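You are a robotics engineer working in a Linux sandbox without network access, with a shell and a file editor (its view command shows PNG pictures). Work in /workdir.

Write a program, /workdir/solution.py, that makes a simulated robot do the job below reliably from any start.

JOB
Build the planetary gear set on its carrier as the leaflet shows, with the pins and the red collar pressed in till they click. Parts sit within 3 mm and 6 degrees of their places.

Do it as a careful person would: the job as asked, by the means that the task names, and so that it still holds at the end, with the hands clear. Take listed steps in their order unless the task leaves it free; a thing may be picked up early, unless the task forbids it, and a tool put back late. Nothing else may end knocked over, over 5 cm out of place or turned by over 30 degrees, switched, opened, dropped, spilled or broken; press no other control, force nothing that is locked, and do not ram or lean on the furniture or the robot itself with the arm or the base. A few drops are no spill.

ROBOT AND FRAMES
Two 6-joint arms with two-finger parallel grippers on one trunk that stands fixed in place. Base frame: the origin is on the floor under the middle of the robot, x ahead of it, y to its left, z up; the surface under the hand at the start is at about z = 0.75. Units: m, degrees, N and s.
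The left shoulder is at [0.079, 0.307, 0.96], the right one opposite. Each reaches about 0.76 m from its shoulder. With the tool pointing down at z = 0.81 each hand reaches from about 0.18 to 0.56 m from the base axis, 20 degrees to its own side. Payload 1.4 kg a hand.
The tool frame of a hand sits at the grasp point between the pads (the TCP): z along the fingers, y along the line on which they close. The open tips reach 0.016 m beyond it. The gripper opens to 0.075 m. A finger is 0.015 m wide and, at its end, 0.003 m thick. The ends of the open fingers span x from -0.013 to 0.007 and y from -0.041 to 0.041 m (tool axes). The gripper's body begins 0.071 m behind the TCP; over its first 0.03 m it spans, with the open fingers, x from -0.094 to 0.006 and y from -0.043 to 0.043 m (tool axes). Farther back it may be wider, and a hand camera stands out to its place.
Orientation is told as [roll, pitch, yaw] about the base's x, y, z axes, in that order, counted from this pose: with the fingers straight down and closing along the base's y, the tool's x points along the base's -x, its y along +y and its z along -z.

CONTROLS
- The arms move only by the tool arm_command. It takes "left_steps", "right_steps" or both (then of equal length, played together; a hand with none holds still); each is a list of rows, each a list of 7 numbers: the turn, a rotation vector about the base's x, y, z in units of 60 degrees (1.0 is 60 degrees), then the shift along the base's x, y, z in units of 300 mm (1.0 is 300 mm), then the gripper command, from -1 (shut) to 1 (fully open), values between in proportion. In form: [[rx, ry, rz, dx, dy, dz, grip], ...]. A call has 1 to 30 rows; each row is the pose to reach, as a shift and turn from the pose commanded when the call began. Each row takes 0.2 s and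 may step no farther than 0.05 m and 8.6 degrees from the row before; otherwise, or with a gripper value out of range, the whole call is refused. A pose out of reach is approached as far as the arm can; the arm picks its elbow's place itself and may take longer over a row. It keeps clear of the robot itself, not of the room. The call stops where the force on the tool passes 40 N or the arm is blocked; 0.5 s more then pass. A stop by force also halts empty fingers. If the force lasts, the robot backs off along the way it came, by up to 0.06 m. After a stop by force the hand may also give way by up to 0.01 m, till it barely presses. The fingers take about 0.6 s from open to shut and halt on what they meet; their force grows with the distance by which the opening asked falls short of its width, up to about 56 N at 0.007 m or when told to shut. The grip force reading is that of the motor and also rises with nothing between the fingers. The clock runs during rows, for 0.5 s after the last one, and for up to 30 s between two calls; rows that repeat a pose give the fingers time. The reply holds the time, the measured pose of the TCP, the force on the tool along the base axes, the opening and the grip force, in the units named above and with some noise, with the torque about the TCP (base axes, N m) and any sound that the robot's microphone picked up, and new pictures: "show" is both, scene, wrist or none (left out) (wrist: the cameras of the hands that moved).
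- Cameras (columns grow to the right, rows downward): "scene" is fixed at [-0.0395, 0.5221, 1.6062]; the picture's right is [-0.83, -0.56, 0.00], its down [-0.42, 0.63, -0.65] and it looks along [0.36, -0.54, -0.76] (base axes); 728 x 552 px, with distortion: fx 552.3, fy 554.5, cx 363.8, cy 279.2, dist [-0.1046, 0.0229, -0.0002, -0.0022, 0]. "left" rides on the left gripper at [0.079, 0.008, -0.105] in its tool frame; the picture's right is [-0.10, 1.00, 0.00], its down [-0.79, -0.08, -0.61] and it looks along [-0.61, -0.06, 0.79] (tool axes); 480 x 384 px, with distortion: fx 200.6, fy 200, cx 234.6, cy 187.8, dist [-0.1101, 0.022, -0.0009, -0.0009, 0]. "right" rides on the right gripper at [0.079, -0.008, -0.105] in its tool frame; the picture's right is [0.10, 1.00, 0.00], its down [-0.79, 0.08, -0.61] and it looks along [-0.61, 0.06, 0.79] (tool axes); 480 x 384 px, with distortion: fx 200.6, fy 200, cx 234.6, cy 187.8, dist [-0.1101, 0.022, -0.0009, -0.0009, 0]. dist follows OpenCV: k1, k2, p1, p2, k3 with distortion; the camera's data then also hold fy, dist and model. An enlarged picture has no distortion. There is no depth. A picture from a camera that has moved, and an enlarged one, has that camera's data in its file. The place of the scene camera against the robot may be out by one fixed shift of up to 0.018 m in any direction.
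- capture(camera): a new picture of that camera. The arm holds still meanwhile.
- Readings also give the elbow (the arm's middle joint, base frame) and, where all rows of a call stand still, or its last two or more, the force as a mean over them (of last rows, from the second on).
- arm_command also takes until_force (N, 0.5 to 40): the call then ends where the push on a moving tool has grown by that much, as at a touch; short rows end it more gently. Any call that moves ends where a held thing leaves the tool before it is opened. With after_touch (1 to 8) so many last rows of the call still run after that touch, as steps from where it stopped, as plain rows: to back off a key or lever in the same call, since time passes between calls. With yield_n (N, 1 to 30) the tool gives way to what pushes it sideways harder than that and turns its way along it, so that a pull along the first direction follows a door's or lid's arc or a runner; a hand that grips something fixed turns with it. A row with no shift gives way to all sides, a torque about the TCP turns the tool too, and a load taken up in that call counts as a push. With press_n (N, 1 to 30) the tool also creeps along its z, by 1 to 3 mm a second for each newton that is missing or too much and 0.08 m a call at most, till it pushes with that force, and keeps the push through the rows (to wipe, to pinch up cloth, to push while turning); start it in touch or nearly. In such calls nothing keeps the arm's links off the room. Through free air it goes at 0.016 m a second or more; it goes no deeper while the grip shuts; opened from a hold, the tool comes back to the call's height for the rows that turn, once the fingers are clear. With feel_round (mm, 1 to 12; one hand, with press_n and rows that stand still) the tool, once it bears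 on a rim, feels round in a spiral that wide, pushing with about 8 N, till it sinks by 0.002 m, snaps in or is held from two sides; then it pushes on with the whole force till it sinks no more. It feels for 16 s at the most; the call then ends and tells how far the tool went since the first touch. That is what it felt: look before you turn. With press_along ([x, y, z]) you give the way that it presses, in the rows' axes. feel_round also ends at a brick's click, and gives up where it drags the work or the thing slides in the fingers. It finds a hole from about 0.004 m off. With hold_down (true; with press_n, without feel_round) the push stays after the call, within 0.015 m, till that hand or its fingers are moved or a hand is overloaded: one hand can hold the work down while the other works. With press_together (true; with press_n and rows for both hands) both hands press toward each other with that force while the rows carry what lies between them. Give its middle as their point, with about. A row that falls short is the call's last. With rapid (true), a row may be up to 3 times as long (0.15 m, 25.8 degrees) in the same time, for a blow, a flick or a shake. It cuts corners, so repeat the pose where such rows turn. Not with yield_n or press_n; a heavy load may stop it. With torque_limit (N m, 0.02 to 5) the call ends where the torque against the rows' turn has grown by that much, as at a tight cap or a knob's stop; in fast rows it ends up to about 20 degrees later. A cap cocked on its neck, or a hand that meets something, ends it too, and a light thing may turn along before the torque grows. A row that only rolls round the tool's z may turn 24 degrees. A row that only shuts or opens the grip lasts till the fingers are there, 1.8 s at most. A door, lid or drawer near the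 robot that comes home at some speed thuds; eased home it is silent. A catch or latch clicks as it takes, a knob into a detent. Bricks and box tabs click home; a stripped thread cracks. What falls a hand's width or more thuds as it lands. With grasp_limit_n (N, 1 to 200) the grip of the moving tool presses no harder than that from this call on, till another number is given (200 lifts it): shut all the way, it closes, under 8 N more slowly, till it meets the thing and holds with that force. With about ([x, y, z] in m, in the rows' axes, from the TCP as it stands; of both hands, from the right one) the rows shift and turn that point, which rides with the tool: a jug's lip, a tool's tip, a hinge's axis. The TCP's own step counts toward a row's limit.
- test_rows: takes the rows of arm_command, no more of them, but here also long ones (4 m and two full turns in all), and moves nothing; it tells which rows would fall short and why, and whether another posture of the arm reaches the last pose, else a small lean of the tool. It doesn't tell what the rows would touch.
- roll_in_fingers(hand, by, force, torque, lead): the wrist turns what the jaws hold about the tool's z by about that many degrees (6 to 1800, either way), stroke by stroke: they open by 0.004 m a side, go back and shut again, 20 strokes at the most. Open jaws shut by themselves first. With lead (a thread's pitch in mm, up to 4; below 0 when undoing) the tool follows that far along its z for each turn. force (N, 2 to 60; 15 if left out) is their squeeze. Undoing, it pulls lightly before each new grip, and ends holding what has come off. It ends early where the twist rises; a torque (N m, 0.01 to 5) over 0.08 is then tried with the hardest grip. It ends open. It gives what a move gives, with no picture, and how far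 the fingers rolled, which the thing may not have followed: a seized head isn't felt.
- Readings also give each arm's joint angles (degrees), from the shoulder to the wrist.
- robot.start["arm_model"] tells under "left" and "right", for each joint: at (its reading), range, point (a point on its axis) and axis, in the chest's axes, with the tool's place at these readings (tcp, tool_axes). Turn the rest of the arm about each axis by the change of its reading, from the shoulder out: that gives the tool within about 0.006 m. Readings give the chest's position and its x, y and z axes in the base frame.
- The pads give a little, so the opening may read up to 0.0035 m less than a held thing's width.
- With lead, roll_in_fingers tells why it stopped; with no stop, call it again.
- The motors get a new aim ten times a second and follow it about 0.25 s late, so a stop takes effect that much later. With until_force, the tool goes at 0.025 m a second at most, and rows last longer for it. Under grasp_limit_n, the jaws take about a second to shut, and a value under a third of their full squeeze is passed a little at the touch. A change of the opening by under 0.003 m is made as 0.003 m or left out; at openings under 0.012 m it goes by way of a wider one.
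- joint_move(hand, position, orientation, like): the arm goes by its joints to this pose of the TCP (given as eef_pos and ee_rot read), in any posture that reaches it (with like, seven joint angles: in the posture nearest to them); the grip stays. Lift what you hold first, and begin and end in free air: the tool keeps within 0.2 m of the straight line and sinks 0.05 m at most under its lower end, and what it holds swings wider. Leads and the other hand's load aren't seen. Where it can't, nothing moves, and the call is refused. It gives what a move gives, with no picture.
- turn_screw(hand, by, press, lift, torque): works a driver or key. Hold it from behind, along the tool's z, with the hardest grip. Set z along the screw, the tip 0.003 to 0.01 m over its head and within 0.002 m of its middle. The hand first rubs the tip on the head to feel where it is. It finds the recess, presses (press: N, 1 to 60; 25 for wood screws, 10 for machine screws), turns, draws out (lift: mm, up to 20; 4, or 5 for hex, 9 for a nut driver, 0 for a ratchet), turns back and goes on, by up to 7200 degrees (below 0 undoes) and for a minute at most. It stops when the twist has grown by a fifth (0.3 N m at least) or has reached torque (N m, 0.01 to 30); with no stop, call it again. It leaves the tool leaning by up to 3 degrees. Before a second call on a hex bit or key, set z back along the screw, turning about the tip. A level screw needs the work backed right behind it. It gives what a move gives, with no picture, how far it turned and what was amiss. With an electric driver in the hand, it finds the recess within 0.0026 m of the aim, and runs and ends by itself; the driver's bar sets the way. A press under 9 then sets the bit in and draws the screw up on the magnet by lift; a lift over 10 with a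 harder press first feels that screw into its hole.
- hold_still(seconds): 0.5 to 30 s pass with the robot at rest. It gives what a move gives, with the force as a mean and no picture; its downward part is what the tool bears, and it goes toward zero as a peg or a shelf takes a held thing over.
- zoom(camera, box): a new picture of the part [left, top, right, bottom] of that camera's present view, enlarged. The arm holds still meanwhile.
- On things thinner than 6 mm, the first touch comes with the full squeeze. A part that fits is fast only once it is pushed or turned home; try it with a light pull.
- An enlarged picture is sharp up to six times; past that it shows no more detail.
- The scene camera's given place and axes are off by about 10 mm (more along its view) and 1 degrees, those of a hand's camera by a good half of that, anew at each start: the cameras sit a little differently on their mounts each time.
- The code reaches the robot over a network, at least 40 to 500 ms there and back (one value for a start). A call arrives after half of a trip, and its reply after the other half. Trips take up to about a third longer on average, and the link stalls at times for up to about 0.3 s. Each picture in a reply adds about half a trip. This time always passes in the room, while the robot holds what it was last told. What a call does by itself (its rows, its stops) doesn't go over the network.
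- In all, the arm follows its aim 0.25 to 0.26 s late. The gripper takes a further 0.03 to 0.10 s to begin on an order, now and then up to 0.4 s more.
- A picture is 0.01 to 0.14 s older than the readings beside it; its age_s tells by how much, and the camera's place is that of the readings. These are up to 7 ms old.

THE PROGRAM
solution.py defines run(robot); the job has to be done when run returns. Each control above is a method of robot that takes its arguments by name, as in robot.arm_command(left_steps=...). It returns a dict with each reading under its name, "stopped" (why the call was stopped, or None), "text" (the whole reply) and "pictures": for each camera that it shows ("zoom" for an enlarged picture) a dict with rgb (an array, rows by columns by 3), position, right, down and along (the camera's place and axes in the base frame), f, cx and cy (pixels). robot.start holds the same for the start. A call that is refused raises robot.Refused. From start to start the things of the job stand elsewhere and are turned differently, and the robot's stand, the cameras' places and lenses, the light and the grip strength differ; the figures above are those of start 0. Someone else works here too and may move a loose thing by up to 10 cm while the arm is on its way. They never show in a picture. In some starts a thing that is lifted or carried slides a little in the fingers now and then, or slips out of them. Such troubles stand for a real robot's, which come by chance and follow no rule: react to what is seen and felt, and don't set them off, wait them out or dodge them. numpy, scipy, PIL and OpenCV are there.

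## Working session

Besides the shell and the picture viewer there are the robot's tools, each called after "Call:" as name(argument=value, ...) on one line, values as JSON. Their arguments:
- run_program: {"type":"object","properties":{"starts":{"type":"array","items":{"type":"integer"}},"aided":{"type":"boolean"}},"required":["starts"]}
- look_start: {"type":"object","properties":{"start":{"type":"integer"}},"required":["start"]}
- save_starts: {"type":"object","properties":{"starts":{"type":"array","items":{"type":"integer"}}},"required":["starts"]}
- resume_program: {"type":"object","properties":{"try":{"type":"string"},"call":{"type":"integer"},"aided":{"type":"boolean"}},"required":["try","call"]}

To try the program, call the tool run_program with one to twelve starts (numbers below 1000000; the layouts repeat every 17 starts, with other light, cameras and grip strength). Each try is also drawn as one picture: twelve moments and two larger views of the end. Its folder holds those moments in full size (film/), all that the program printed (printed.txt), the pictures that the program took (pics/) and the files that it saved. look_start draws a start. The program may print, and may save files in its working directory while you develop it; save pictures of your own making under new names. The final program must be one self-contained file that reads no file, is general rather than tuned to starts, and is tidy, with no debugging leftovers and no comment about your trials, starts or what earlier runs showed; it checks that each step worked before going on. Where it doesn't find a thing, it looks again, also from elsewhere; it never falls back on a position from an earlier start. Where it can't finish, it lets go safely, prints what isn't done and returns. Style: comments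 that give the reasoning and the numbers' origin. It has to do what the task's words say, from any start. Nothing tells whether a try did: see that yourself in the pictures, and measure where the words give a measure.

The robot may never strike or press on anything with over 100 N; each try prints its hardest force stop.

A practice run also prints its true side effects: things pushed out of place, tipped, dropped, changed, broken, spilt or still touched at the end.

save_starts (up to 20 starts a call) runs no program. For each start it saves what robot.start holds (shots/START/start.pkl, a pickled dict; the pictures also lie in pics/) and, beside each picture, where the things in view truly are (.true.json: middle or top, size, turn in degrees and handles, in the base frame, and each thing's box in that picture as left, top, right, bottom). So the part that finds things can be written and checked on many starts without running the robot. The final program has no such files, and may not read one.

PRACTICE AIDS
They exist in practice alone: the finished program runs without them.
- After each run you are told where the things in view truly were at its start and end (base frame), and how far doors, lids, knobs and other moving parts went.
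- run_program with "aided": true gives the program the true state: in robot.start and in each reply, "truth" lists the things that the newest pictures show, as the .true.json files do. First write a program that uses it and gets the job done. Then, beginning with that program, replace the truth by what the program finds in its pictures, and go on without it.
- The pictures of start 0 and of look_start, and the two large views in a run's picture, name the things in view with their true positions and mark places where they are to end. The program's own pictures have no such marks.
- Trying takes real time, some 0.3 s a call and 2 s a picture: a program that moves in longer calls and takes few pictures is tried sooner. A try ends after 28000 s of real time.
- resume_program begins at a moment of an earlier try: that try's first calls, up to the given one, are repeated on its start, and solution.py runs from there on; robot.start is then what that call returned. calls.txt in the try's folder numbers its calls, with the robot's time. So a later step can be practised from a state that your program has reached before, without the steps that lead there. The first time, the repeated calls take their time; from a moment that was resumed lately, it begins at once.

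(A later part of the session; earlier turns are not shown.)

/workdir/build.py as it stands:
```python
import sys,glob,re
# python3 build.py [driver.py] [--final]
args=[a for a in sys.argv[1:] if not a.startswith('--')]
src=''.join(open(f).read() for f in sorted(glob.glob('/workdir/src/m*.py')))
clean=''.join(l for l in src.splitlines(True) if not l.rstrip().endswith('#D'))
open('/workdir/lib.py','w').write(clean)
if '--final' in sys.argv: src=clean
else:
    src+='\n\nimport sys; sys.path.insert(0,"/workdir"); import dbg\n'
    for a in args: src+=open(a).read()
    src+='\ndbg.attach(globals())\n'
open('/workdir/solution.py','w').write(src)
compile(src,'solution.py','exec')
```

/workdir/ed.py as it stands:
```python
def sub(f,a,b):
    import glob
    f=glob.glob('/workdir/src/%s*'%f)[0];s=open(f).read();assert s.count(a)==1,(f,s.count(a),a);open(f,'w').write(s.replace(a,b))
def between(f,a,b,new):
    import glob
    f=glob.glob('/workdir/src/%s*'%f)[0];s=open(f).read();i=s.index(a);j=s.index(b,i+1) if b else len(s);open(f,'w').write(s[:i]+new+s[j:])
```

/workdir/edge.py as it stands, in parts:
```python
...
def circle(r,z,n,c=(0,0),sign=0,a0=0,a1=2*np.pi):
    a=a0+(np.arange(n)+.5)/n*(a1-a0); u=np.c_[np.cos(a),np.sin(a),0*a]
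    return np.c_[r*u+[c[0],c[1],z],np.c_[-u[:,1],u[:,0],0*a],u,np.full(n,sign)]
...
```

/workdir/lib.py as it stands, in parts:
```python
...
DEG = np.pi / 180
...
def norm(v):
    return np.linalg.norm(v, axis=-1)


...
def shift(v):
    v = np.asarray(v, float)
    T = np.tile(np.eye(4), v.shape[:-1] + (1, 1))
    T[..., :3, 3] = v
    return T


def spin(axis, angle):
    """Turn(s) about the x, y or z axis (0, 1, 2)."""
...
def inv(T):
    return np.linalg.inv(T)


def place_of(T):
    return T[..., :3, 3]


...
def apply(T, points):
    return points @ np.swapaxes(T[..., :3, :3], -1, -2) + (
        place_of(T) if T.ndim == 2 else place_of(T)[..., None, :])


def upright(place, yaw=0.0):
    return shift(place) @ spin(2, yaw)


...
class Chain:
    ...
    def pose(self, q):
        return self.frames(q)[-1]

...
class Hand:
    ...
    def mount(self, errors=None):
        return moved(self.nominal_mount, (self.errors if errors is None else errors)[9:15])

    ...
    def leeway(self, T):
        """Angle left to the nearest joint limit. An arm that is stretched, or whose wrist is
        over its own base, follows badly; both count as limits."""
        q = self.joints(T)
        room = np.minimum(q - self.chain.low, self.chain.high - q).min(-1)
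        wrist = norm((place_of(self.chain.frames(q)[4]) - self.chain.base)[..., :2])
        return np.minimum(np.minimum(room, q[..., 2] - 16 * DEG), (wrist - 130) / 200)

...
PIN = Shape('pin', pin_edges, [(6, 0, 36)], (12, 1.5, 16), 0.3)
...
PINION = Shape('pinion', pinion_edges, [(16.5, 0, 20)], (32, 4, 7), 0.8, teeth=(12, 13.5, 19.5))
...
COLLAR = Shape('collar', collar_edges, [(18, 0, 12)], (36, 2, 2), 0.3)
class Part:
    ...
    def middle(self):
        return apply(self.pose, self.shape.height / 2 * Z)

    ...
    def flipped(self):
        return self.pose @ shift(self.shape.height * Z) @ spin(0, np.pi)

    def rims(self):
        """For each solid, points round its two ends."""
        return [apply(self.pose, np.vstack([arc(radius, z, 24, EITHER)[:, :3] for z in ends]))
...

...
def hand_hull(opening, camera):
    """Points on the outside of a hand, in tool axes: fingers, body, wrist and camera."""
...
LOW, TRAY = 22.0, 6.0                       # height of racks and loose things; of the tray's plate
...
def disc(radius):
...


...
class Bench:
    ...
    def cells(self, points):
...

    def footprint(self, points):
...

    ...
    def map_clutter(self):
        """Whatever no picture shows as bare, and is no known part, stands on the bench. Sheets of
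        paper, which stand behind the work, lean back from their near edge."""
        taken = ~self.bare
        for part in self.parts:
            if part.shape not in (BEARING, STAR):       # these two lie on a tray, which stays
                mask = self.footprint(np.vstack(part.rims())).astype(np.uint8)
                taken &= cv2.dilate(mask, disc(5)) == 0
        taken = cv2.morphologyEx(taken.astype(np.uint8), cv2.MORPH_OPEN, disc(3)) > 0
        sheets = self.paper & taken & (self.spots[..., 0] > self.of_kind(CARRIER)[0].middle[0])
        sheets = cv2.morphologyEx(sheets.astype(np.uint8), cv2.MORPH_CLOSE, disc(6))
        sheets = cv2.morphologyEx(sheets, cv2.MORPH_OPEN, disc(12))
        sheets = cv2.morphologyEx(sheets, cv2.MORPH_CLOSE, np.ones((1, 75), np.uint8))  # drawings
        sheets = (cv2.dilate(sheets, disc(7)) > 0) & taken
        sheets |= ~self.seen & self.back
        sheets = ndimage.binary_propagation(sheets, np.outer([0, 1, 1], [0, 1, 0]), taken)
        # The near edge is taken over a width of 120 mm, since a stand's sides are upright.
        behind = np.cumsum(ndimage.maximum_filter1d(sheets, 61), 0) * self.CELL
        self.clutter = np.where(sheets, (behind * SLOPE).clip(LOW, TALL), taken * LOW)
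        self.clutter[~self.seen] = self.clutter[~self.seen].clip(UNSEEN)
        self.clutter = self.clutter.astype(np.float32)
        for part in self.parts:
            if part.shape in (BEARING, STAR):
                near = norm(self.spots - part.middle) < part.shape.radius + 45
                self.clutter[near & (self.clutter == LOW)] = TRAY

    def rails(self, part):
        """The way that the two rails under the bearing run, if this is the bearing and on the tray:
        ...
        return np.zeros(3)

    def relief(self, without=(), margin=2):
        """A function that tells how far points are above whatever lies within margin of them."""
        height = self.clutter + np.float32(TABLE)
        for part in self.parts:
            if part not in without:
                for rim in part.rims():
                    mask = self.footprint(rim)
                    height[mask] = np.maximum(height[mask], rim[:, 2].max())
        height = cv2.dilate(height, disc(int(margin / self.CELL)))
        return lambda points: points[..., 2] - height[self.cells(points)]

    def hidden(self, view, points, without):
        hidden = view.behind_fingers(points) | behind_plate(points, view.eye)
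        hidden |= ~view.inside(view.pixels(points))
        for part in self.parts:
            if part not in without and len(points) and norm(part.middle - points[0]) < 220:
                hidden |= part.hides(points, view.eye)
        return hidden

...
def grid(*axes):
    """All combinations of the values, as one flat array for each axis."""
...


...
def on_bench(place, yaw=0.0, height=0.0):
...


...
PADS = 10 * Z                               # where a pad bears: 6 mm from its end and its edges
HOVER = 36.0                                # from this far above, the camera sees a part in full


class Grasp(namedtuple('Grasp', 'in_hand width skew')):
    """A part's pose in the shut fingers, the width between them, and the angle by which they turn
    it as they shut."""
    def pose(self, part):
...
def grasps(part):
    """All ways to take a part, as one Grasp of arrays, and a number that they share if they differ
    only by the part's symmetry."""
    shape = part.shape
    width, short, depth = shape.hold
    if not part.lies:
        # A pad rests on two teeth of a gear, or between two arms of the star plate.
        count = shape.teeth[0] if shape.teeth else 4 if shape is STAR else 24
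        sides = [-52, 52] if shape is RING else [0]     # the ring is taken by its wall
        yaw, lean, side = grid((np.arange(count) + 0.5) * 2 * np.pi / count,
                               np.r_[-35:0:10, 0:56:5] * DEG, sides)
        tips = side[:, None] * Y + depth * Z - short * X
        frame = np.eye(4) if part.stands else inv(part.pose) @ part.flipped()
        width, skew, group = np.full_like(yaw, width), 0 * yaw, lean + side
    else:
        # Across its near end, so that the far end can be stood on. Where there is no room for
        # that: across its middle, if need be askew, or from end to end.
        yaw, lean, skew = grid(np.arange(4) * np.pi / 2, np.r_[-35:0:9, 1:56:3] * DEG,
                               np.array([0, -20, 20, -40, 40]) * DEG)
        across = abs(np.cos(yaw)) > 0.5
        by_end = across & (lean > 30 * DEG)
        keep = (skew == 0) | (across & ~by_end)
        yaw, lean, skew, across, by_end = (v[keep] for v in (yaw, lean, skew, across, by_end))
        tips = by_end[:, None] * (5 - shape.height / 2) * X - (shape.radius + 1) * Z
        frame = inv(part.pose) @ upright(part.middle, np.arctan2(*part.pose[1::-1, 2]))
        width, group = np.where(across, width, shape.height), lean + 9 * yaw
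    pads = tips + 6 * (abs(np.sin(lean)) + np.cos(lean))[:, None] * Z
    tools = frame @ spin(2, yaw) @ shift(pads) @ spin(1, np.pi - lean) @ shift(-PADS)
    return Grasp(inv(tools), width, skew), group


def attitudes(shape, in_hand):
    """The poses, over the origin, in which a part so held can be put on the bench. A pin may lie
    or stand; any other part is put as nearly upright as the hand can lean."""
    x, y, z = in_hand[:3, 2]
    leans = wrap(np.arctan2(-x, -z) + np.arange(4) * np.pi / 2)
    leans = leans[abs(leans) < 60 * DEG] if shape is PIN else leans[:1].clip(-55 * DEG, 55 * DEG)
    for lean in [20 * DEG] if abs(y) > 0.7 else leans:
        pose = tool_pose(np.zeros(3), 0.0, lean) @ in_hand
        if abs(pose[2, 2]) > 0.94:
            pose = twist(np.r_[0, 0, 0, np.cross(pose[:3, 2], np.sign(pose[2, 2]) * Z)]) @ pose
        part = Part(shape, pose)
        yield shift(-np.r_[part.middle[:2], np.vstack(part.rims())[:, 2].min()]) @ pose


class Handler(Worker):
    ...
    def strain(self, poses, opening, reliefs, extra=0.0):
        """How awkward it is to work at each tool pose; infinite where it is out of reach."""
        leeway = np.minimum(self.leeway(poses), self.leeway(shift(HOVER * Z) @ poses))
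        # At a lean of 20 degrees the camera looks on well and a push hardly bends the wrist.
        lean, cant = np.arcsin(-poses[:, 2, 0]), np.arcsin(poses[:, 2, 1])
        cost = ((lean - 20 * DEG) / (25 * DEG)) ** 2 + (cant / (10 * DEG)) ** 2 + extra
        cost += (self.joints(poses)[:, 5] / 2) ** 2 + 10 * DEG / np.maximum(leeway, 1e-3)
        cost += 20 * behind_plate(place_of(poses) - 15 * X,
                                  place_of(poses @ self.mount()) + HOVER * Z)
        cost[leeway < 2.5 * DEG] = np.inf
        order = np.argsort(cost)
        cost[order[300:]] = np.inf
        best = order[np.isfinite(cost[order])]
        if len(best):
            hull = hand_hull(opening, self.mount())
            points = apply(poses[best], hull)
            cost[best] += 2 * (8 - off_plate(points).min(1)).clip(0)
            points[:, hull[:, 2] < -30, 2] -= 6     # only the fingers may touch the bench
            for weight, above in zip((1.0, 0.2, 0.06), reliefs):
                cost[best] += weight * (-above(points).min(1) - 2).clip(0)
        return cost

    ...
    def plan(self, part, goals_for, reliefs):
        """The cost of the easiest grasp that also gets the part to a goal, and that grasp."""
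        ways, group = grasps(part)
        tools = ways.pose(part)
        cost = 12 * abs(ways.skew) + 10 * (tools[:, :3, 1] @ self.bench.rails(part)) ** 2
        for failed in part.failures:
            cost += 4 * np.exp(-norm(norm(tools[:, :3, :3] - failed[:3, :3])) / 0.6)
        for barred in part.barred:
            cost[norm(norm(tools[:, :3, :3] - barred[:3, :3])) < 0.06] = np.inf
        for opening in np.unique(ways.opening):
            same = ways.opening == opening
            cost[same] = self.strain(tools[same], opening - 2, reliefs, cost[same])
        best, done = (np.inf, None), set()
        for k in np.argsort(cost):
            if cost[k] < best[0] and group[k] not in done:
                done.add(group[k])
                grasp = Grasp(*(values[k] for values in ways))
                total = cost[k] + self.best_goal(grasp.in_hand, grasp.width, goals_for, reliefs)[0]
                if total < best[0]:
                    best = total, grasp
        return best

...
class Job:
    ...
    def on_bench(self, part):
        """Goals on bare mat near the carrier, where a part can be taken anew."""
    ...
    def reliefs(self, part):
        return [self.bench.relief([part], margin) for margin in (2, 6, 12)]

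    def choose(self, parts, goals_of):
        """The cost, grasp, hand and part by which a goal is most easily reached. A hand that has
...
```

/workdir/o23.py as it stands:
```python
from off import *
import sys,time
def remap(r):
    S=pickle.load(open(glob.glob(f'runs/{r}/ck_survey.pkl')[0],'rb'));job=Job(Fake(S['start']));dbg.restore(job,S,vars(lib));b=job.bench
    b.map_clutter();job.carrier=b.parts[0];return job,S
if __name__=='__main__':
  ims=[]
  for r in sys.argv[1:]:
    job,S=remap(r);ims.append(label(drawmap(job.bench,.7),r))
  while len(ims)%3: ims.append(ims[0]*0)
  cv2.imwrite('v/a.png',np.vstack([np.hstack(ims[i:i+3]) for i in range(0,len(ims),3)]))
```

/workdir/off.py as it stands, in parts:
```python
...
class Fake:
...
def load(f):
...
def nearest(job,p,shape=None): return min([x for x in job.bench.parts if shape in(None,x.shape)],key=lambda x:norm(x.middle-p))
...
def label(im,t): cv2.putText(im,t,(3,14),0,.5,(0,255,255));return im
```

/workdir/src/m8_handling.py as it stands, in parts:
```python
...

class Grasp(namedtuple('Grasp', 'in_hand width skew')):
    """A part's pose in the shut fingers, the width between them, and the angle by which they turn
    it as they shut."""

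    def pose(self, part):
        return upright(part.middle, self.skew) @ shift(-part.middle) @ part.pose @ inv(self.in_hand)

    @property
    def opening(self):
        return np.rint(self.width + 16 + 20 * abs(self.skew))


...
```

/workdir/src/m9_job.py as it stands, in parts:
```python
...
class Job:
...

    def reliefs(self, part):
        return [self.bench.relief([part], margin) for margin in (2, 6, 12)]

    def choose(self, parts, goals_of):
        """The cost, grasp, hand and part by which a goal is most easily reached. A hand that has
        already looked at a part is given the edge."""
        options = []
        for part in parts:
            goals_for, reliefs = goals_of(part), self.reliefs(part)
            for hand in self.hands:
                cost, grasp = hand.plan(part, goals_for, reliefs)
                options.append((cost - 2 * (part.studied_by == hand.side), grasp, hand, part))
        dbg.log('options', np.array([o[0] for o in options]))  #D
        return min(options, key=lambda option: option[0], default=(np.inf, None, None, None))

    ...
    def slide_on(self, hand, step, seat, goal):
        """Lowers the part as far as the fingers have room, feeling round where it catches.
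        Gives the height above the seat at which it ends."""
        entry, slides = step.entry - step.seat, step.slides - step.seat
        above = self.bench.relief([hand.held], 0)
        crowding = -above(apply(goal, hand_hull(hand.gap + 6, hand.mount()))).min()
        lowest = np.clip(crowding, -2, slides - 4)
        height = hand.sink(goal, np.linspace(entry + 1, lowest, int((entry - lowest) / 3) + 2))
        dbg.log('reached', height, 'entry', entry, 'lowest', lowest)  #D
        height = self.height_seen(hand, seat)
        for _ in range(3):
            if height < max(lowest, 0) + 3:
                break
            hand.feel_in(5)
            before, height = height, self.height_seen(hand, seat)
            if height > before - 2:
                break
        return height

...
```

```bash
cd /workdir && python3 - <<'E'
from off import *
for f in sorted(glob.glob('runs/030*/ck_survey.pkl')+glob.glob('runs/026_start5/ck_survey.pkl')):
    S=pickle.load(open(f,'rb'));job=Job(Fake(S['start']))
    print(f.split('/')[1],[place_of(h.nominal_mount).round() for h in job.hands],job.hands[0].lens['f'])
E
grep -H PICK runs/02[6-9]*/log.txt runs/030*/log.txt | grep -E " (5[0-9])\.0 " | cut -c1-120
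```

```text
030_start0 [array([  79.,    9., -105.]), array([  80.,   -9., -105.])] 200.6
030_start1 [array([  81.,    8., -105.]), array([  78.,   -7., -105.])] 200.6
030_start10 [array([  80.,    9., -105.]), array([  79.,   -9., -105.])] 200.6
030_start12 [array([  77.,    8., -105.]), array([  80.,   -9., -105.])] 200.6
030_start13 [array([  79.,    9., -105.]), array([  80.,   -9., -105.])] 200.6
030_start19 [array([  80.,    6., -105.]), array([  79.,   -7., -105.])] 200.6
030_start20 [array([  79.,   10., -105.]), array([  79.,   -9., -105.])] 200.6
030_start28 [array([  78.,    9., -105.]), array([  79.,   -9., -105.])] 200.6
030_start32 [array([  78.,    7., -105.]), array([  80.,   -8., -105.])] 200.6
030_start4 [array([  78.,    9., -105.]), array([  80.,   -9., -105.])] 200.6
030_start7 [array([  78.,    7., -105.]), array([  80.,   -7., -105.])] 200.6
030_start9 [array([  77.,    8., -105.]), array([  81.,   -8., -105.])] 200.6
runs/026_start0/log.txt: 132 PICK right pin [438.4 29.0 766.1 -18.9 52.0 -0.0]
runs/026_start0/log.txt: 278 PICK right pin [436.3 27.8 766.1 -13.8 52.0 0.0]
runs/026_start0/log.txt: 473 PICK left pin [188.6 -233.4 760.9 -132.7 55.0 0.0]
runs/026_start5/log.txt: 441 PICK left pin [739.5 306.8 760.0 -22.1 55.0 -0.0]
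runs/029_start0/log.txt: 135 PICK right pin [438.7 28.4 766.0 -14.9 52.0 -0.0] 0.00
runs/029_start0/log.txt: 251 PICK right pin [438.5 31.7 766.3 -15.7 52.0 0.0] 0.00
runs/029_start19/log.txt:  99 PICK left pin [472.7 85.4 763.5 -89.8 52.0 -0.0] 0.00
runs/029_start23/log.txt: 919 PICK left pinion [315.0 381.9 775.8 51.0 25.1 0.6] 0.00
runs/029_start23/log.txt:1079 PICK right star plate [352.8 50.0 778.0 90.1 24.8 1.3] 0.00
runs/029_start28/log.txt: 572 PICK right pin [396.6 -93.9 763.7 -0.0 55.0 0.0] 0.00
runs/029_start28/log.txt: 771 PICK left pin [443.0 36.3 763.1 0.3 52.0 0.0] 0.00
runs/029_start28/log.txt:1147 PICK left pin [443.1 36.4 763.0 0.2 52.0 -0.0] 0.00
runs/029_start33/log.txt: 101 PICK left pin [371.9 159.8 763.8 -9.5 52.0 -0.0] 0.00
runs/029_start33/log.txt: 179 PICK left pin [544.8 172.9 762.1 -76.2 52.0 -0.0] 0.00
runs/029_start33/log.txt: 410 PICK left pin [645.2 59.2 756.9 -0.8 55.0 0.0] 0.00
runs/029_start33/log.txt: 419 PICK left pin [644.4 59.6 757.5 -1.1 55.0 0.0] 0.00
runs/029_start33/log.txt: 511 PICK right pin [497.1 -183.2 763.9 27.3 52.0 -0.0] 0.00
runs/030_start12/log.txt: 808 PICK left pinion [725.2 192.6 771.7 -22.5 50.0 -0.0] 0.00
runs/030_start13/log.txt: 585 PICK right pin [263.6 144.7 767.7 114.8 55.0 -0.0] 0.00
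runs/030_start19/log.txt: 109 PICK left pin [473.2 83.9 763.6 -89.7 52.0 0.0] 0.00
```

```bash
cd /workdir && ./lg 029_start33 408 428 'options' | head -24; ./lg 029_start28 572 590 'options' | head -16;  ./lg 030_start12 808 826 'options' | head -16; grep -n "def spin" -A12 src/m1_geometry.py
```

```text
 408 spot pin [6.5 6.6] [3.9 -1.0 -7.1 -8.1 -1.3 0.7] [664.0 59.6 756.5] pinion pin [669.0 55.0 756.0] yaw -2.0 tilt 90
 408 socket -0.82 0.02
 410 PICK left pin [645.2 59.2 756.9 -0.8 55.0 0.0] 0.00
 411    travel left [3.8 3.2 6.2 -0.2 -0.6 0.6] [-0.4 0.2 0.6]
 412 spot pin [8.9] [0.9 0.9 1.3 0.0 2.4 -0.2] [667.9 58.9 749.8] pinion pin [669.0 55.0 756.0] yaw -2.0 tilt 90
 413    sink 36.00 [-0.1 0.5 3.7 0.1 -0.4 0.3] [-2.5 0.7 -0.1] 28.10
 414    sink 27 [3.9 -1.7 8.9 -0.5 -1.3 0.4] [-2.3 0.8 0.5] 28.10
 414 TROUBLE the fingers could not get down to the pin
 416    travel left [-1.1 -1.0 1.3 0.2 0.3 0.2] [-0.2 0.0 0.7]
 417 spot pin [10.0 9.2] [-1.7 -0.5 0.0 0.0 0.1 -0.1] [668.8 59.7 750.4] pinion pin [669.0 55.0 756.0] yaw -2.0 tilt 90
 417 socket -0.78 0.02
 419 PICK left pin [644.4 59.6 757.5 -1.1 55.0 0.0] 0.00
 420    travel left [3.3 3.5 4.4 -0.3 -0.2 0.2] [0.7 0.8 1.3]
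 421 spot pin [9.2] [0.6 -0.1 0.5 0.0 0.2 0.1] [667.0 59.2 750.4] pinion pin [669.0 55.0 756.0] yaw -2.0 tilt 90
 422    sink 36.00 [2.3 3.3 3.3 -0.2 -0.4 0.1] [-1.0 0.4 0.3] 28.10
 423    sink 27 [0.6 1.8 2.4 -0.2 -0.3 -0.0] [-0.6 -0.1 0.8] 28.10
 424    sink 20 [-0.6 1.4 -1.6 -0.0 0.0 -0.1] [0.0 -0.6 0.5] 28.10
 425    sink 15 [-0.8 1.4 -0.7 0.0 0.1 0.0] [-0.9 1.2 0.7] 28.10
 426    sink 12 [-0.4 -0.2 -0.5 0.0 0.1 0.0] [-1.2 1.1 0.3] 28.10
 427 spot pin [9.7] [0.1 -1.2 -0.2 -0.0 -0.1 -0.1] [667.7 59.0 750.8] pinion pin [669.0 55.0 756.0] yaw -2.0 tilt 90
 428    sink 9 [0.6 0.5 0.2 -0.0 0.1 0.1] [-1.8 1.4 0.0] 27.80
 572 PICK right pin [396.6 -93.9 763.7 -0.0 55.0 0.0] 0.00
 573    travel right [2.1 3.1 1.7 0.2 -0.1 0.2] [-0.2 0.7 0.6]
 574 spot pin [0.0] None [419.3 -93.9 756.6] pinion pin [425.0 -31.0 792.0] yaw 75.0 tilt 0
 574 TROUBLE the pin is not where it was
 577    travel right [-1.2 4.6 -1.1 -0.2 -0.5 0.8] [-0.9 0.8 -0.2]
 581    travel right [-0.4 1.5 -1.4 -0.0 0.2 -0.1] [-0.8 -0.8 -0.5]
 583    travel right [-1.6 5.7 1.8 0.3 -0.0 1.0] [-1.2 -0.8 -1.1]
 586    travel right [-0.4 3.3 -1.5 -0.0 0.3 1.1] [0.6 0.0 0.9]
 587    travel left [1.0 4.0 2.6 0.1 -0.4 0.5] [-1.0 1.1 0.2]
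 589    travel left [0.6 -0.9 1.4 -0.3 -0.1 0.2] [0.8 -0.4 -0.5]
 590    travel right [1.0 0.4 0.6 0.2 -0.8 0.4] [-0.3 -1.0 -1.4]
 808 PICK left pinion [725.2 192.6 771.7 -22.5 50.0 -0.0] 0.00
 809    travel left [-0.8 -4.2 4.6 -0.2 0.2 0.3] [-2.0 0.8 -0.3]
 810 spot pinion [9.4] [-0.5 0.6 -2.2 -0.1 0.0 -0.3] [736.0 188.1 759.9] planet pinion [733.0 185.0 760.0] yaw -52.0 tilt 0
 811    sink 36.00 [0.7 -3.4 5.0 -0.0 -0.5 0.0] [-1.0 -0.3 0.5] 48.10
 812    sink 27 [1.1 -1.1 3.0 -0.0 -0.5 0.0] [0.4 -0.1 0.7] 48.10
 813    sink 20 [0.7 -0.1 -0.0 -0.0 -0.5 0.0] [0.7 0.1 0.7] 48.10
 814    sink 15 [0.0 -0.0 0.1 -0.0 -0.5 0.0] [0.0 -0.3 0.9] 48.10
 815    sink 12 [-0.2 0.2 0.4 -0.0 -0.5 0.0] [1.5 -0.3 0.7] 48.10
 816 spot pinion [7.6] [0.1 -0.4 -0.9 0.1 0.1 -0.0] [735.5 188.7 757.6] planet pinion [733.0 185.0 760.0] yaw -52.0 tilt 0
 817    sink 9 [-0.4 1.6 0.9 -0.2 -0.6 0.2] [-0.2 0.6 0.7] 48.10
 818    sink 6 [0.3 1.6 -2.3 0.1 -0.1 0.0] [-1.4 0.2 -0.1] 48.10
 819    sink 4 [0.0 1.6 -0.5 0.1 -0.1 -0.0] [-0.8 0.5 0.1] 48.10
 820    sink 2 [0.1 1.6 0.5 0.0 -0.0 0.1] [1.1 0.0 0.5] 48.10
 821    sink 0 [0.2 1.1 2.1 -0.0 -0.1 -0.0] [-1.2 -0.2 1.1] 48.10
 822    sink 0 [-0.1 0.9 -1.5 -0.0 0.1 0.0] [6.4 -0.5 -1.1] 48.10
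 823    sink -1 [-0.4 -0.1 -1.8 -0.0 0.2 0.0] [-2.2 0.1 -0.2] 48.10
54:def spin(axis, angle):
55-    """Turn(s) about the x, y or z axis (0, 1, 2)."""
56-    T = np.tile(np.eye(4), np.shape(angle) + (1, 1))
57-    i, j = (axis + 1) % 3, (axis + 2) % 3
58-    T[..., i, i] = T[..., j, j] = np.cos(angle)
59-    T[..., j, i] = np.sin(angle)
60-    T[..., i, j] = -np.sin(angle)
61-    return T
62-
63-
64-def twist(v):
65-    """Pose from six numbers: a shift and a rotation vector."""
66-    T = shift(v[:3])
```

```bash
cd /workdir && cp -r src src_bak4 && python3 - <<'E'
from ed import *
sub('m5',"""        taken = cv2.morphologyEx(taken.astype(np.uint8), cv2.MORPH_OPEN, disc(3)) > 0
""","""        taken = cv2.morphologyEx(taken.astype(np.uint8), cv2.MORPH_OPEN, disc(3))
        taken = (cv2.dilate(taken, disc(7)) > 0) & ~self.bare   # a part may lie against a rack
""")
sub('m5',"""        \"\"\"A function that tells how far points are above whatever lies within margin of them.\"\"\"
""","""        \"\"\"A function that tells how far points are above whatever lies within margin of them.
        A margin below zero shrinks everything by that much instead.\"\"\"
""")
sub('m5',"""        height = cv2.dilate(height, disc(int(margin / self.CELL)))
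""","""        height = (cv2.dilate if margin > 0 else cv2.erode)(height, disc(int(abs(margin) / self.CELL)))
""")
sub('m8',"""    \"\"\"All ways to take a part, as one Grasp of arrays, and a number that they share if they differ
    only by the part's symmetry.\"\"\"""","""    \"\"\"All ways to take a part, as one Grasp of arrays; how much less sure each is than the best;
    and a number that they share if they differ only by the part's symmetry.\"\"\"""")
sub('m8',"""        width, skew, group = np.full_like(yaw, width), 0 * yaw, lean + side
""","""        width, skew, risk, group = np.full_like(yaw, width), 0 * yaw, 0 * yaw, lean + side
""")
between('m8',"        # Across its near end, so","    pads = tips + 6","""        # Leaning far, across its near end, so that the far end can be stood on; else across its
        # middle. Where there is no room for that: across any end, askew, or from end to end.
        yaw, lean, skew, along = grid(np.arange(4) * np.pi / 2, np.r_[-35:0:9, 1:56:3] * DEG,
                                      np.array([0, -20, 20, -40, 40]) * DEG, [-1, 0, 1])
        across = abs(np.cos(yaw)) > 0.5
        keep = np.where(across, skew * along == 0, (skew == 0) & (along == 0))
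        yaw, lean, skew, along, across = (v[keep] for v in (yaw, lean, skew, along, across))
        tips = along[:, None] * (shape.height / 2 - 5) * X - (shape.radius + 1) * Z
        frame = inv(part.pose) @ upright(part.middle, np.arctan2(*part.pose[1::-1, 2]))
        width, group = np.where(across, width, shape.height), lean + 9 * yaw + 99 * along
        risk = 12 * abs(skew) + 4 * across * abs(along + (lean > 30 * DEG))
""")
sub('m8',"return Grasp(inv(tools), width, skew), group","return Grasp(inv(tools), width, skew), risk, group")
sub('m8',"""        ways, group = grasps(part)
        tools = ways.pose(part)
        cost = 12 * abs(ways.skew) + 10 * (tools[:, :3, 1] @ self.bench.rails(part)) ** 2
        for failed in part.failures:
            cost += 4 * np.exp(-norm(norm(tools[:, :3, :3] - failed[:3, :3])) / 0.6)
""","""        ways, cost, group = grasps(part)
        tools = ways.pose(part)
        cost += 10 * (tools[:, :3, 1] @ self.bench.rails(part)) ** 2
        for failed in part.failures:
            cost += 6 * np.exp(-norm(norm(tools[:, :3, :3] - failed[:3, :3])) / 0.6
                               - norm((place_of(tools) - place_of(failed))[:, :2]) / 30)
""")
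sub('m8',"""            for weight, above in zip((1.0, 0.2, 0.06), reliefs):
""","""            for weight, above in zip(MARGINS.values(), reliefs):
""")
sub('m8',"""HOVER = 36.0                                # from this far above, the camera sees a part in full
""","""HOVER = 36.0                                # from this far above, the camera sees a part in full
# What it costs for each millimetre by which a hand would be in things that are grown by a margin.
# Shadows make things look up to 10 mm larger on the map, so a graze there may still be free.
MARGINS = {-10: 0.8, -6: 0.5, -2: 0.4, 2: 0.4, 6: 0.2, 12: 0.06}
""")
sub('m9',"for margin in (2, 6, 12)]","for margin in MARGINS]")
E
python3 build.py
cat > o24.py <<'E'
from o23 import *
ims=[]
for r,p in [('030_start7',(386,152)),('030_start20',(399,218)),('030_start32',(338,287)),('030_start28',(554,-80)),('030_start9',(742,137)),('030_start12',(370,230))]:
    job,S=remap(r);part=nearest(job,np.r_[p,756.],PIN);print(r,part.middle,part.pose[:3,2])
    b=job.bench
    im=np.dstack([(b.clutter*255/290)*(b.clutter>22),b.bare*90+(b.clutter==TRAY)*60,((b.clutter>0)&(b.clutter<=22))*200]).astype(np.uint8)
    im[b.relief(b.parts,-10)(b.spots)<-10]+=np.array([0,80,0],np.uint8)
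    for q in b.parts:
        for rr in q.rims(): im[b.footprint(rr)]=255
    i,j=b.cells(np.array([*part.middle[:2],0.]));im=cv2.resize(im[i-40:i+40,j-40:j+40][::-1,::-1],None,fx=5,fy=5,interpolation=0)
    for flip in (0,1):
        if flip: part.pose=part.flipped()
        part.failures=[]
        for k in range(2):
            t=time.time();c,g,h,_=job.choose([part],job.on_bench)
            if g is None: break
            T=g.pose(part);H=apply(T,hand_hull(g.opening,h.mount()));print('  ',flip,h.side,'%.1f'%c,dbg.tp(T),'skew',g.skew/DEG,'open',g.opening,'room',[round(float(a(H).min()),1) for a in job.reliefs(part)],'%.1fs'%(time.time()-t));part.failures.append(T)
            if k==0:
                for x in H[H[:,2]<772]: cv2.circle(im,(int(200-(x[1]-b.spots[i,j,1])*2.5),int(200-(x[0]-b.spots[i,j,0])*2.5)),1,(255,255,0) if flip else (0,255,255),-1)
    ims.append(label(im,r))
cv2.imwrite('v/a.png',np.vstack([np.hstack(ims[i:i+3]) for i in range(0,len(ims),3)]))
E
rm -f v/a.png; python3 o24.py 2>&1 | grep -v options
```

```text
030_start7 [384.05 155.56 755.81] [0.53 0.85 0.  ]
   0 left 63.2 [393.99 171.44 765.36  57.97 -35.    -0.  ] skew 0.0 open 28.0 room [-23.2, -23.2, -23.2, -23.2, -23.2, -23.2] 3.9s
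   0 right 66.8 [373.75 139.09 764.92  57.97  40.    -0.  ] skew 0.0 open 28.0 room [-15.5, -19.3, -23.2, -23.2, -23.2, -23.2] 4.0s
   1 right 52.3 [373.54 138.75 764.61  57.97  43.     0.  ] skew 0.0 open 28.0 room [-15.0, -23.2, -23.2, -23.2, -23.2, -23.2] 1.9s
   1 left 56.0 [ 374.11  139.67  765.36 -122.03  -35.     -0.  ] skew 0.0 open 28.0 room [-16.3, -19.7, -23.2, -23.2, -23.2, -23.2] 2.6s
030_start20 [407.47 212.68 753.45] [ 0.95  0.3  -0.03]
   0 left 29.2 [403.9  211.55 763.54  17.54  22.     0.  ] skew 0.0 open 28.0 room [-3.5, -3.5, -3.5, -3.5, -5.4, -21.1] 1.2s
   0 left 33.2 [406.31 212.31 763.07  17.54   7.    -0.  ] skew 0.0 open 28.0 room [-3.5, -3.5, -3.5, -3.5, -10.7, -24.1] 1.3s
   1 left 23.8 [402.99 211.27 763.4   17.54  28.     0.  ] skew 0.0 open 28.0 room [-3.5, -3.5, -3.5, -3.5, -3.7, -19.9] 0.9s
   1 right 27.8 [388.95 206.83 762.57  17.54  40.     0.  ] skew 0.0 open 28.0 room [-3.5, -3.5, -3.5, -11.8, -21.0, -25.5] 1.1s
030_start32 [344.82 287.45 755.93] [-0.66  0.75 -0.01]
   0 left 52.8 [331.47 302.6  764.36 -48.64  46.    -0.  ] skew 0.0 open 28.0 room [-14.4, -18.8, -23.1, -23.1, -23.1, -23.1] 1.6s
   0 left 58.4 [331.72 302.32 764.72 -48.64  43.    -0.  ] skew 0.0 open 28.0 room [-14.9, -19.0, -23.1, -23.1, -23.1, -23.1] 2.5s
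   1 left 63.5 [357.2  273.38 765.47 -48.64 -35.    -0.  ] skew 0.0 open 28.0 room [-23.1, -23.1, -23.1, -23.1, -23.1, -23.1] 2.8s
   1 left 67.0 [332.25 301.72 765.32 -48.64  37.    -0.  ] skew 0.0 open 28.0 room [-15.9, -19.5, -23.1, -23.1, -23.1, -23.1] 3.1s
030_start28 [541.65 -79.6  755.23] [-0.51  0.86  0.01]
   0 left 14.7 [531.81 -62.85 764.35 -59.57  40.    -0.  ] skew 0.0 open 28.0 room [-1.8, -1.8, -1.8, -9.3, -9.3, -15.4] 1.6s
   0 right 19.5 [538.84 -81.25 765.31  30.43  19.    -0.  ] skew 0.0 open 52.0 room [-1.8, -1.8, -1.8, -1.8, -3.5, -16.7] 1.7s
   1 right 19.8 [538.84 -81.25 765.31  30.43  19.    -0.  ] skew 0.0 open 52.0 room [-1.8, -1.8, -1.8, -1.8, -3.5, -16.7] 1.8s
   1 right 23.5 [540.39 -87.04 763.26  80.43  49.     0.  ] skew -40.0 open 42.0 room [-1.8, -1.8, -1.8, -1.8, -1.8, -1.8] 1.8s
030_start9 [736.99 134.93 756.03] [-0.7   0.72  0.01]
   0 left 47.5 [728.84 135.75 763.12  -5.73  55.     0.  ] skew 40.0 open 42.0 room [-6.0, -6.0, -6.0, -6.0, -6.0, -15.8] 0.2s
   0 left 53.3 [729.61 138.48 763.12 -25.73  55.     0.  ] skew 20.0 open 35.0 room [-6.0, -6.0, -6.0, -17.6, -18.3, -18.3] 0.2s
   1 left 91.5 [728.84 135.75 763.12  -5.73  55.     0.  ] skew 40.0 open 42.0 room [-6.0, -6.0, -6.0, -6.0, -6.0, -15.8] 0.2s
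   1 left 97.3 [729.61 138.48 763.12 -25.73  55.     0.  ] skew 20.0 open 35.0 room [-6.0, -6.0, -6.0, -17.6, -18.3, -18.3] 0.2s
030_start12 [320.47 151.38 755.77] [-0.36  0.93 -0.  ]
   0 left 11.7 [313.55 169.53 764.88 -69.12  40.     0.  ] skew 0.0 open 28.0 room [-1.2, -1.2, -1.2, -1.2, -1.2, -1.2] 2.9s
   0 left 17.7 [313.55 169.53 764.88 -69.12  40.     0.  ] skew 0.0 open 28.0 room [-1.2, -1.2, -1.2, -1.2, -1.2, -1.2] 3.0s
   1 right 11.4 [327.67 132.51 764.2  110.88  46.     0.  ] skew 0.0 open 28.0 room [-1.2, -1.2, -1.2, -1.2, -1.2, -7.1] 3.0s
   1 right 17.3 [327.54 132.86 764.56 110.88  43.     0.  ] skew 0.0 open 28.0 room [-1.2, -1.2, -1.2, -1.2, -1.2, -2.8] 3.0s
```

View /workdir/v/a.png

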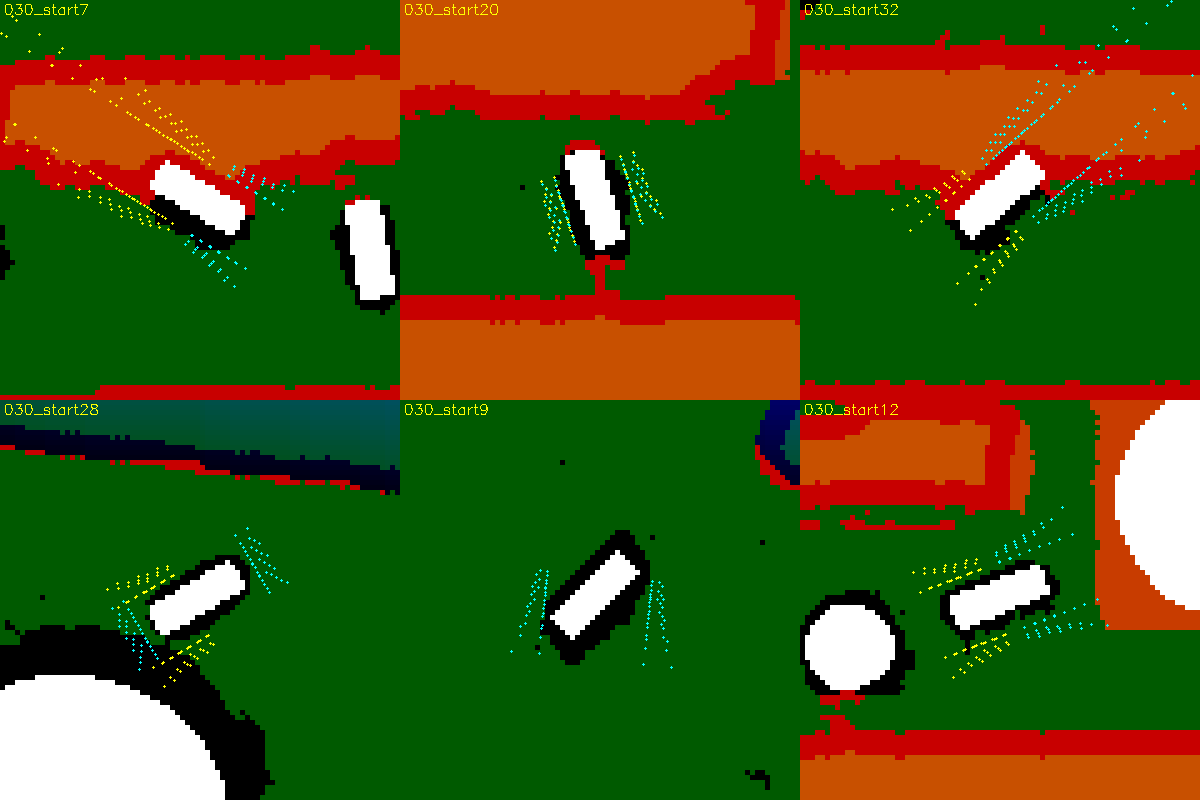

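```bash
cd /workdir && python3 - <<'E'
from ed import *
import re
sub('m5',"""        \"\"\"A function that tells how far points are above whatever lies within margin of them.
        A margin below zero shrinks everything by that much instead.\"\"\"
""","""        \"\"\"A function that tells how far points are above whatever lies within margin of them.\"\"\"
""")
sub('m5',"""        height = (cv2.dilate if margin > 0 else cv2.erode)(height, disc(int(abs(margin) / self.CELL)))
""","""        height = cv2.dilate(height, disc(int(margin / self.CELL)))
""")
sub('m5',"""    def hidden(self, view, points, without):""","""    def crowding(self, part):
        \"\"\"A function that gives, for sets of points, the cost of being in or close to anything but
        this part. Shadows make things look up to 18 mm wider on the map, so a set that only
        reaches into the outskirts of one may well be free.\"\"\"
        bare, *grown = (self.relief([part], margin) for margin in (0, 2, 6, 12))
        inland = ndimage.distance_transform_edt(bare(self.spots) < -1) * self.CELL

        def cost(points):
            sunk = [(-above(points) - 2).clip(0) for above in grown]
            deep = np.minimum(inland[self.cells(points)], 1.5 * sunk[0])
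            return np.max([deep, *sunk], -1).T @ [3, 1, 0.2, 0.06]
        return cost

    def hidden(self, view, points, without):""")
sub('m8',"""            for weight, above in zip(MARGINS.values(), reliefs):
                cost[best] += weight * (-above(points).min(1) - 2).clip(0)
""","""            cost[best] += crowding(points)
""")
between('m8',"# What it costs for each millimetre","\n\nclass Grasp","")
between('m9',"    def reliefs(self, part):","    def choose(","")
s=open('src/m9_job.py').read()
s=re.sub(r'self\.reliefs\(([\w.]+)\)',r'self.bench.crowding(\1)',s).replace('reliefs','crowding');open('src/m9_job.py','w').write(s)
s=open('src/m8_handling.py').read().replace('reliefs','crowding');open('src/m8_handling.py','w').write(s)
E
python3 build.py; grep -n "crowding" src/m9_job.py src/m8_handling.py | cut -c1-140; sed -n 1,12p src/m8_handling.py
sed -i 's/\[round(float(a(H).min()),1) for a in job.reliefs(part)\]/b.crowding(part)(H[None])/; s/^    im\[b.relief(b.parts,-10.*$//' o24.py; rm -f v/a.png; python3 o24.py 2>&1 | grep -v options
```

```text
src/m9_job.py:79:            goals_for, crowding = goals_of(part), self.bench.crowding(part)
src/m9_job.py:81:                cost, grasp = hand.plan(part, goals_for, crowding)
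src/m9_job.py:130:        crowding = -above(apply(goal, hand_hull(hand.gap + 6, hand.mount()))).min()
src/m9_job.py:131:        lowest = np.clip(crowding, -2, slides - 4)
src/m9_job.py:150:                self.on_carrier(step), self.bench.crowding(part), entry + 21)
src/m9_job.py:233:            return hand.set_down(self.on_bench(part), self.bench.crowding(part))
src/m9_job.py:284:                hand.set_down(self.on_bench(hand.held), self.bench.crowding(hand.held))
src/m8_handling.py:69:    def strain(self, poses, opening, crowding, extra=0.0):
src/m8_handling.py:87:            cost[best] += crowding(points)
src/m8_handling.py:90:    def best_goal(self, in_hand, width, goals_for, crowding):
src/m8_handling.py:95:        cost = self.strain(goals @ inv(in_hand), width + 8, crowding, extra)
src/m8_handling.py:98:    def plan(self, part, goals_for, crowding):
src/m8_handling.py:110:            cost[same] = self.strain(tools[same], opening - 2, crowding, cost[same])
src/m8_handling.py:116:                total = cost[k] + self.best_goal(grasp.in_hand, grasp.width, goals_for, crowding)[0]
src/m8_handling.py:230:    def carry(self, goals_for, crowding, height):
src/m8_handling.py:236:            cost, goal = self.best_goal(before, self.gap, goals_for, crowding)
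src/m8_handling.py:257:    def set_down(self, goals_for, crowding):
src/m8_handling.py:259:        pose = self.carry(goals_for, crowding, 30)


# ------------------------------------------------------------------ handling

PADS = 10 * Z                               # where a pad bears: 6 mm from its end and its edges
HOVER = 36.0                                # from this far above, the camera sees a part in full


class Grasp(namedtuple('Grasp', 'in_hand width skew')):
    """A part's pose in the shut fingers, the width between them, and the angle by which they turn
    it as they shut."""

030_start7 [384.05 155.56 755.81] [0.53 0.85 0.  ]
   0 left 89.2 [ 378.35  146.44  765.75 -122.03   13.      0.  ] skew 0.0 open 28.0 room [69.12] 3.0s
   0 left 91.9 [379.68 158.29 765.62 -32.03  31.    -0.  ] skew 0.0 open 52.0 room [75.07] 3.1s
   1 right 80.9 [373.54 138.75 764.61  57.97  43.     0.  ] skew 0.0 open 28.0 room [69.12] 2.2s
   1 left 83.2 [ 374.11  139.67  765.36 -122.03  -35.     -0.  ] skew 0.0 open 28.0 room [69.12] 2.3s
030_start20 [407.47 212.68 753.45] [ 0.95  0.3  -0.03]
   0 left 27.5 [403.9  211.55 763.54  17.54  22.     0.  ] skew 0.0 open 28.0 room [3.38] 0.7s
   0 left 31.5 [406.31 212.31 763.07  17.54   7.    -0.  ] skew 0.0 open 28.0 room [4.61] 0.7s
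   1 left 22.1 [402.99 211.27 763.4   17.54  28.     0.  ] skew 0.0 open 28.0 room [2.96] 0.6s
   1 left 26.8 [405.33 212.   763.39  17.54  13.     0.  ] skew 0.0 open 28.0 room [4.09] 0.6s
030_start32 [344.82 287.45 755.93] [-0.66  0.75 -0.01]
   0 left 77.0 [331.72 302.32 764.72 -48.64  43.    -0.  ] skew 0.0 open 28.0 room [64.97] 1.0s
   0 left 83.0 [331.72 302.32 764.72 -48.64  43.    -0.  ] skew 0.0 open 28.0 room [64.97] 1.3s
   1 left 88.9 [332.82 301.07 765.73 -48.64  31.    -0.  ] skew 0.0 open 28.0 room [64.97] 1.6s
   1 left 91.6 [342.37 285.29 766.01  41.36  19.     0.  ] skew 0.0 open 52.0 room [78.17] 1.8s
030_start28 [541.65 -79.6  755.23] [-0.51  0.86  0.01]
   0 left 14.7 [531.81 -62.85 764.35 -59.57  40.    -0.  ] skew 0.0 open 28.0 room [9.51] 1.1s
   0 right 19.5 [538.84 -81.25 765.31  30.43  19.    -0.  ] skew 0.0 open 52.0 room [1.19] 1.2s
   1 right 19.8 [538.84 -81.25 765.31  30.43  19.    -0.  ] skew 0.0 open 52.0 room [1.19] 1.2s
   1 right 23.5 [540.39 -87.04 763.26  80.43  49.     0.  ] skew -40.0 open 42.0 room [0.] 1.3s
030_start9 [736.99 134.93 756.03] [-0.7   0.72  0.01]
   0 left 36.6 [728.84 135.75 763.12  -5.73  55.     0.  ] skew 40.0 open 42.0 room [5.59] 0.2s
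   0 left 42.6 [728.84 135.75 763.12  -5.73  55.     0.  ] skew 40.0 open 42.0 room [5.59] 0.1s
   1 left 68.4 [728.84 135.75 763.12  -5.73  55.     0.  ] skew 40.0 open 42.0 room [5.59] 0.1s
   1 left 74.4 [728.84 135.75 763.12  -5.73  55.     0.  ] skew 40.0 open 42.0 room [5.59] 0.1s
030_start12 [320.47 151.38 755.77] [-0.36  0.93 -0.  ]
   0 left 11.7 [313.55 169.53 764.88 -69.12  40.     0.  ] skew 0.0 open 28.0 room [0.] 2.3s
   0 left 17.7 [313.55 169.53 764.88 -69.12  40.     0.  ] skew 0.0 open 28.0 room [0.] 2.4s
   1 right 11.4 [327.67 132.51 764.2  110.88  46.     0.  ] skew 0.0 open 28.0 room [0.31] 2.3s
   1 right 17.3 [327.54 132.86 764.56 110.88  43.     0.  ] skew 0.0 open 28.0 room [0.05] 2.4s
```

View /workdir/v/a.png

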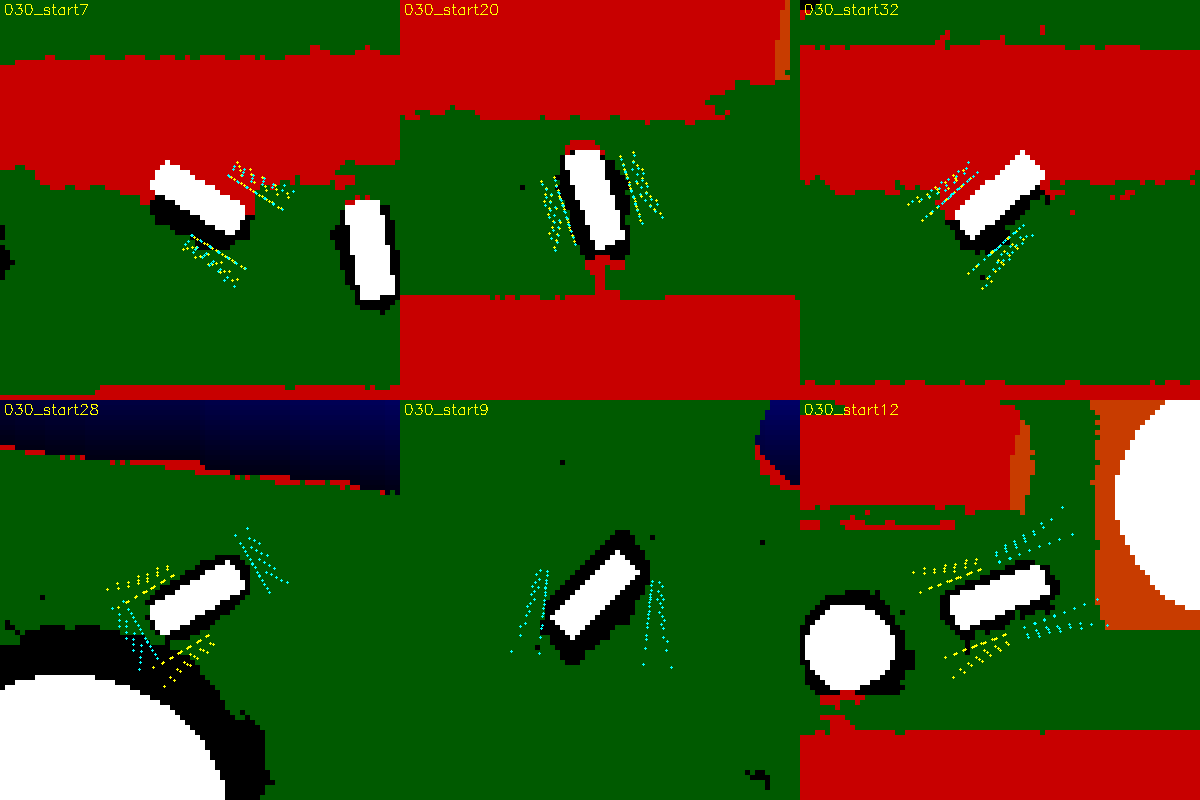

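```bash
cd /workdir && cat > o26.py <<'E'
from o23 import *
job,S=remap('030_start9');h=job.hands[0];h.errors[:9]=0
for shape,yaws in ((PIN,range(0,180,15)),(PINION,[0]),(COLLAR,[0])):
  out=[]
  for yaw in yaws:
    for r in range(740,600,-5):
        pl=np.array([79+r,300,0.])
        pose=on_bench(pl,yaw*DEG)@(shift(6*Z)@spin(1,np.pi/2)@shift(-18*Z) if shape is PIN else np.eye(4))
        part=Part(shape,pose);w,c,g=grasps(part);T=w.pose(part)
        if (np.minimum(h.leeway(T),h.leeway(shift(HOVER*Z)@T))>2.5*DEG).any(): out.append((yaw,r));break
  print(shape.name,out)
E
python3 o26.py; for s in 3 5 9 12; do grep -H "spot" runs/0{26,29,30}_start$s/log.txt 2>/dev/null| grep -E "\[7[0-9][0-9]\.[0-9] " | head -1 | cut -c1-170; done
```

```text
pin [(0, 700), (15, 695), (30, 685), (45, 685), (60, 675), (75, 680), (90, 685), (105, 680), (120, 675), (135, 685), (150, 685), (165, 695)]
pinion [(0, 685)]
collar [(0, 690)]
runs/026_start5/log.txt: 441 spot pin [8.9 8.4] [-0.0 -1.0 -3.3 0.1 0.2 -0.1] [760.5 299.3 756.1] pinion pin [767.0 296.0 756.0] yaw 158.0 tilt 90
runs/030_start12/log.txt: 806 spot pinion [9.4 8.6] [-1.9 0.1 -0.3 0.1 0.3 -0.4] [737.8 188.0 760.2] planet pinion [733.0 185.0 760.0] yaw -52.0 tilt 0
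```

```bash
cd /workdir && python3 - <<'E'
from ed import *
sub('m8',"np.r_[-35:0:10, 0:56:5] * DEG, sides)","np.r_[-35:0:10, 0:66:5] * DEG, sides)")
sub('m8',"np.r_[-35:0:9, 1:56:3] * DEG,","np.r_[-35:0:9, 1:65:3] * DEG,")
sub('m8',"""    return Grasp(inv(tools), width, skew), risk, group""","""    # Beyond 55 degrees the camera comes down to the bench; that is only for the farthest parts.
    return Grasp(inv(tools), width, skew), risk + 4 * (lean / DEG - 55).clip(0), group""")
sub('m8',"leans = leans[abs(leans) < 60 * DEG] if shape is PIN else leans[:1].clip(-55 * DEG, 55 * DEG)","leans = leans[abs(leans) < 65 * DEG] if shape is PIN else leans[:1].clip(-55 * DEG, 55 * DEG)")
sub('m9',"""        crowding = -above(apply(goal, hand_hull(hand.gap + 6, hand.mount()))).min()
        lowest = np.clip(crowding, -2, slides - 4)
""","""        overlap = -above(apply(goal, hand_hull(hand.gap + 6, hand.mount()))).min()
        lowest = np.clip(overlap, -2, slides - 4)
""")
E
python3 build.py; python3 o26.py; ls skip; cat skip
```

```text
pin [(0, 725), (15, 715), (30, 710), (45, 710), (60, 700), (75, 705), (90, 710), (105, 705), (120, 700), (135, 710), (150, 710), (165, 715)]
pinion [(0, 710)]
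collar [(0, 715)]
skip
```

```bash
cd /workdir && grep -n "TROUBLE" runs/030_start{12,19,1,10,0,13}/log.txt | grep -v "get down" | sed 's/runs.030_//; s/.log.txt:[0-9]*://' | cut -c1-100
```

```text
start12 640 TROUBLE the fingers missed the bearing
start12 928 TROUBLE the pinion does not go in
start121231 TROUBLE the star plate slipped out of the fingers
start121255 TROUBLE the fingers missed the star plate
start121277 TROUBLE the fingers missed the star plate
start121299 TROUBLE the fingers missed the star plate
start121302 TROUBLE the star plate is not where it was
start121326 TROUBLE the fingers missed the star plate
start19 816 TROUBLE the pinion does not go in
start19 857 TROUBLE the pinion slipped out of the fingers
start19 988 TROUBLE the pinion does not go in
start191197 TROUBLE the pinion does not go in
start191199 TROUBLE the pinion slipped out of the fingers
start1 540 TROUBLE the fingers missed the bearing
start10 539 TROUBLE the fingers missed the bearing
start0 559 TROUBLE the bearing is no longer there
start01048 TROUBLE the ring gear does not go in
start01054 TROUBLE something is in the way of the ring gear
start01073 TROUBLE the ring gear is not where it was
start131073 TROUBLE the pinion does not go in
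start131294 TROUBLE the star plate slipped out of the fingers
```

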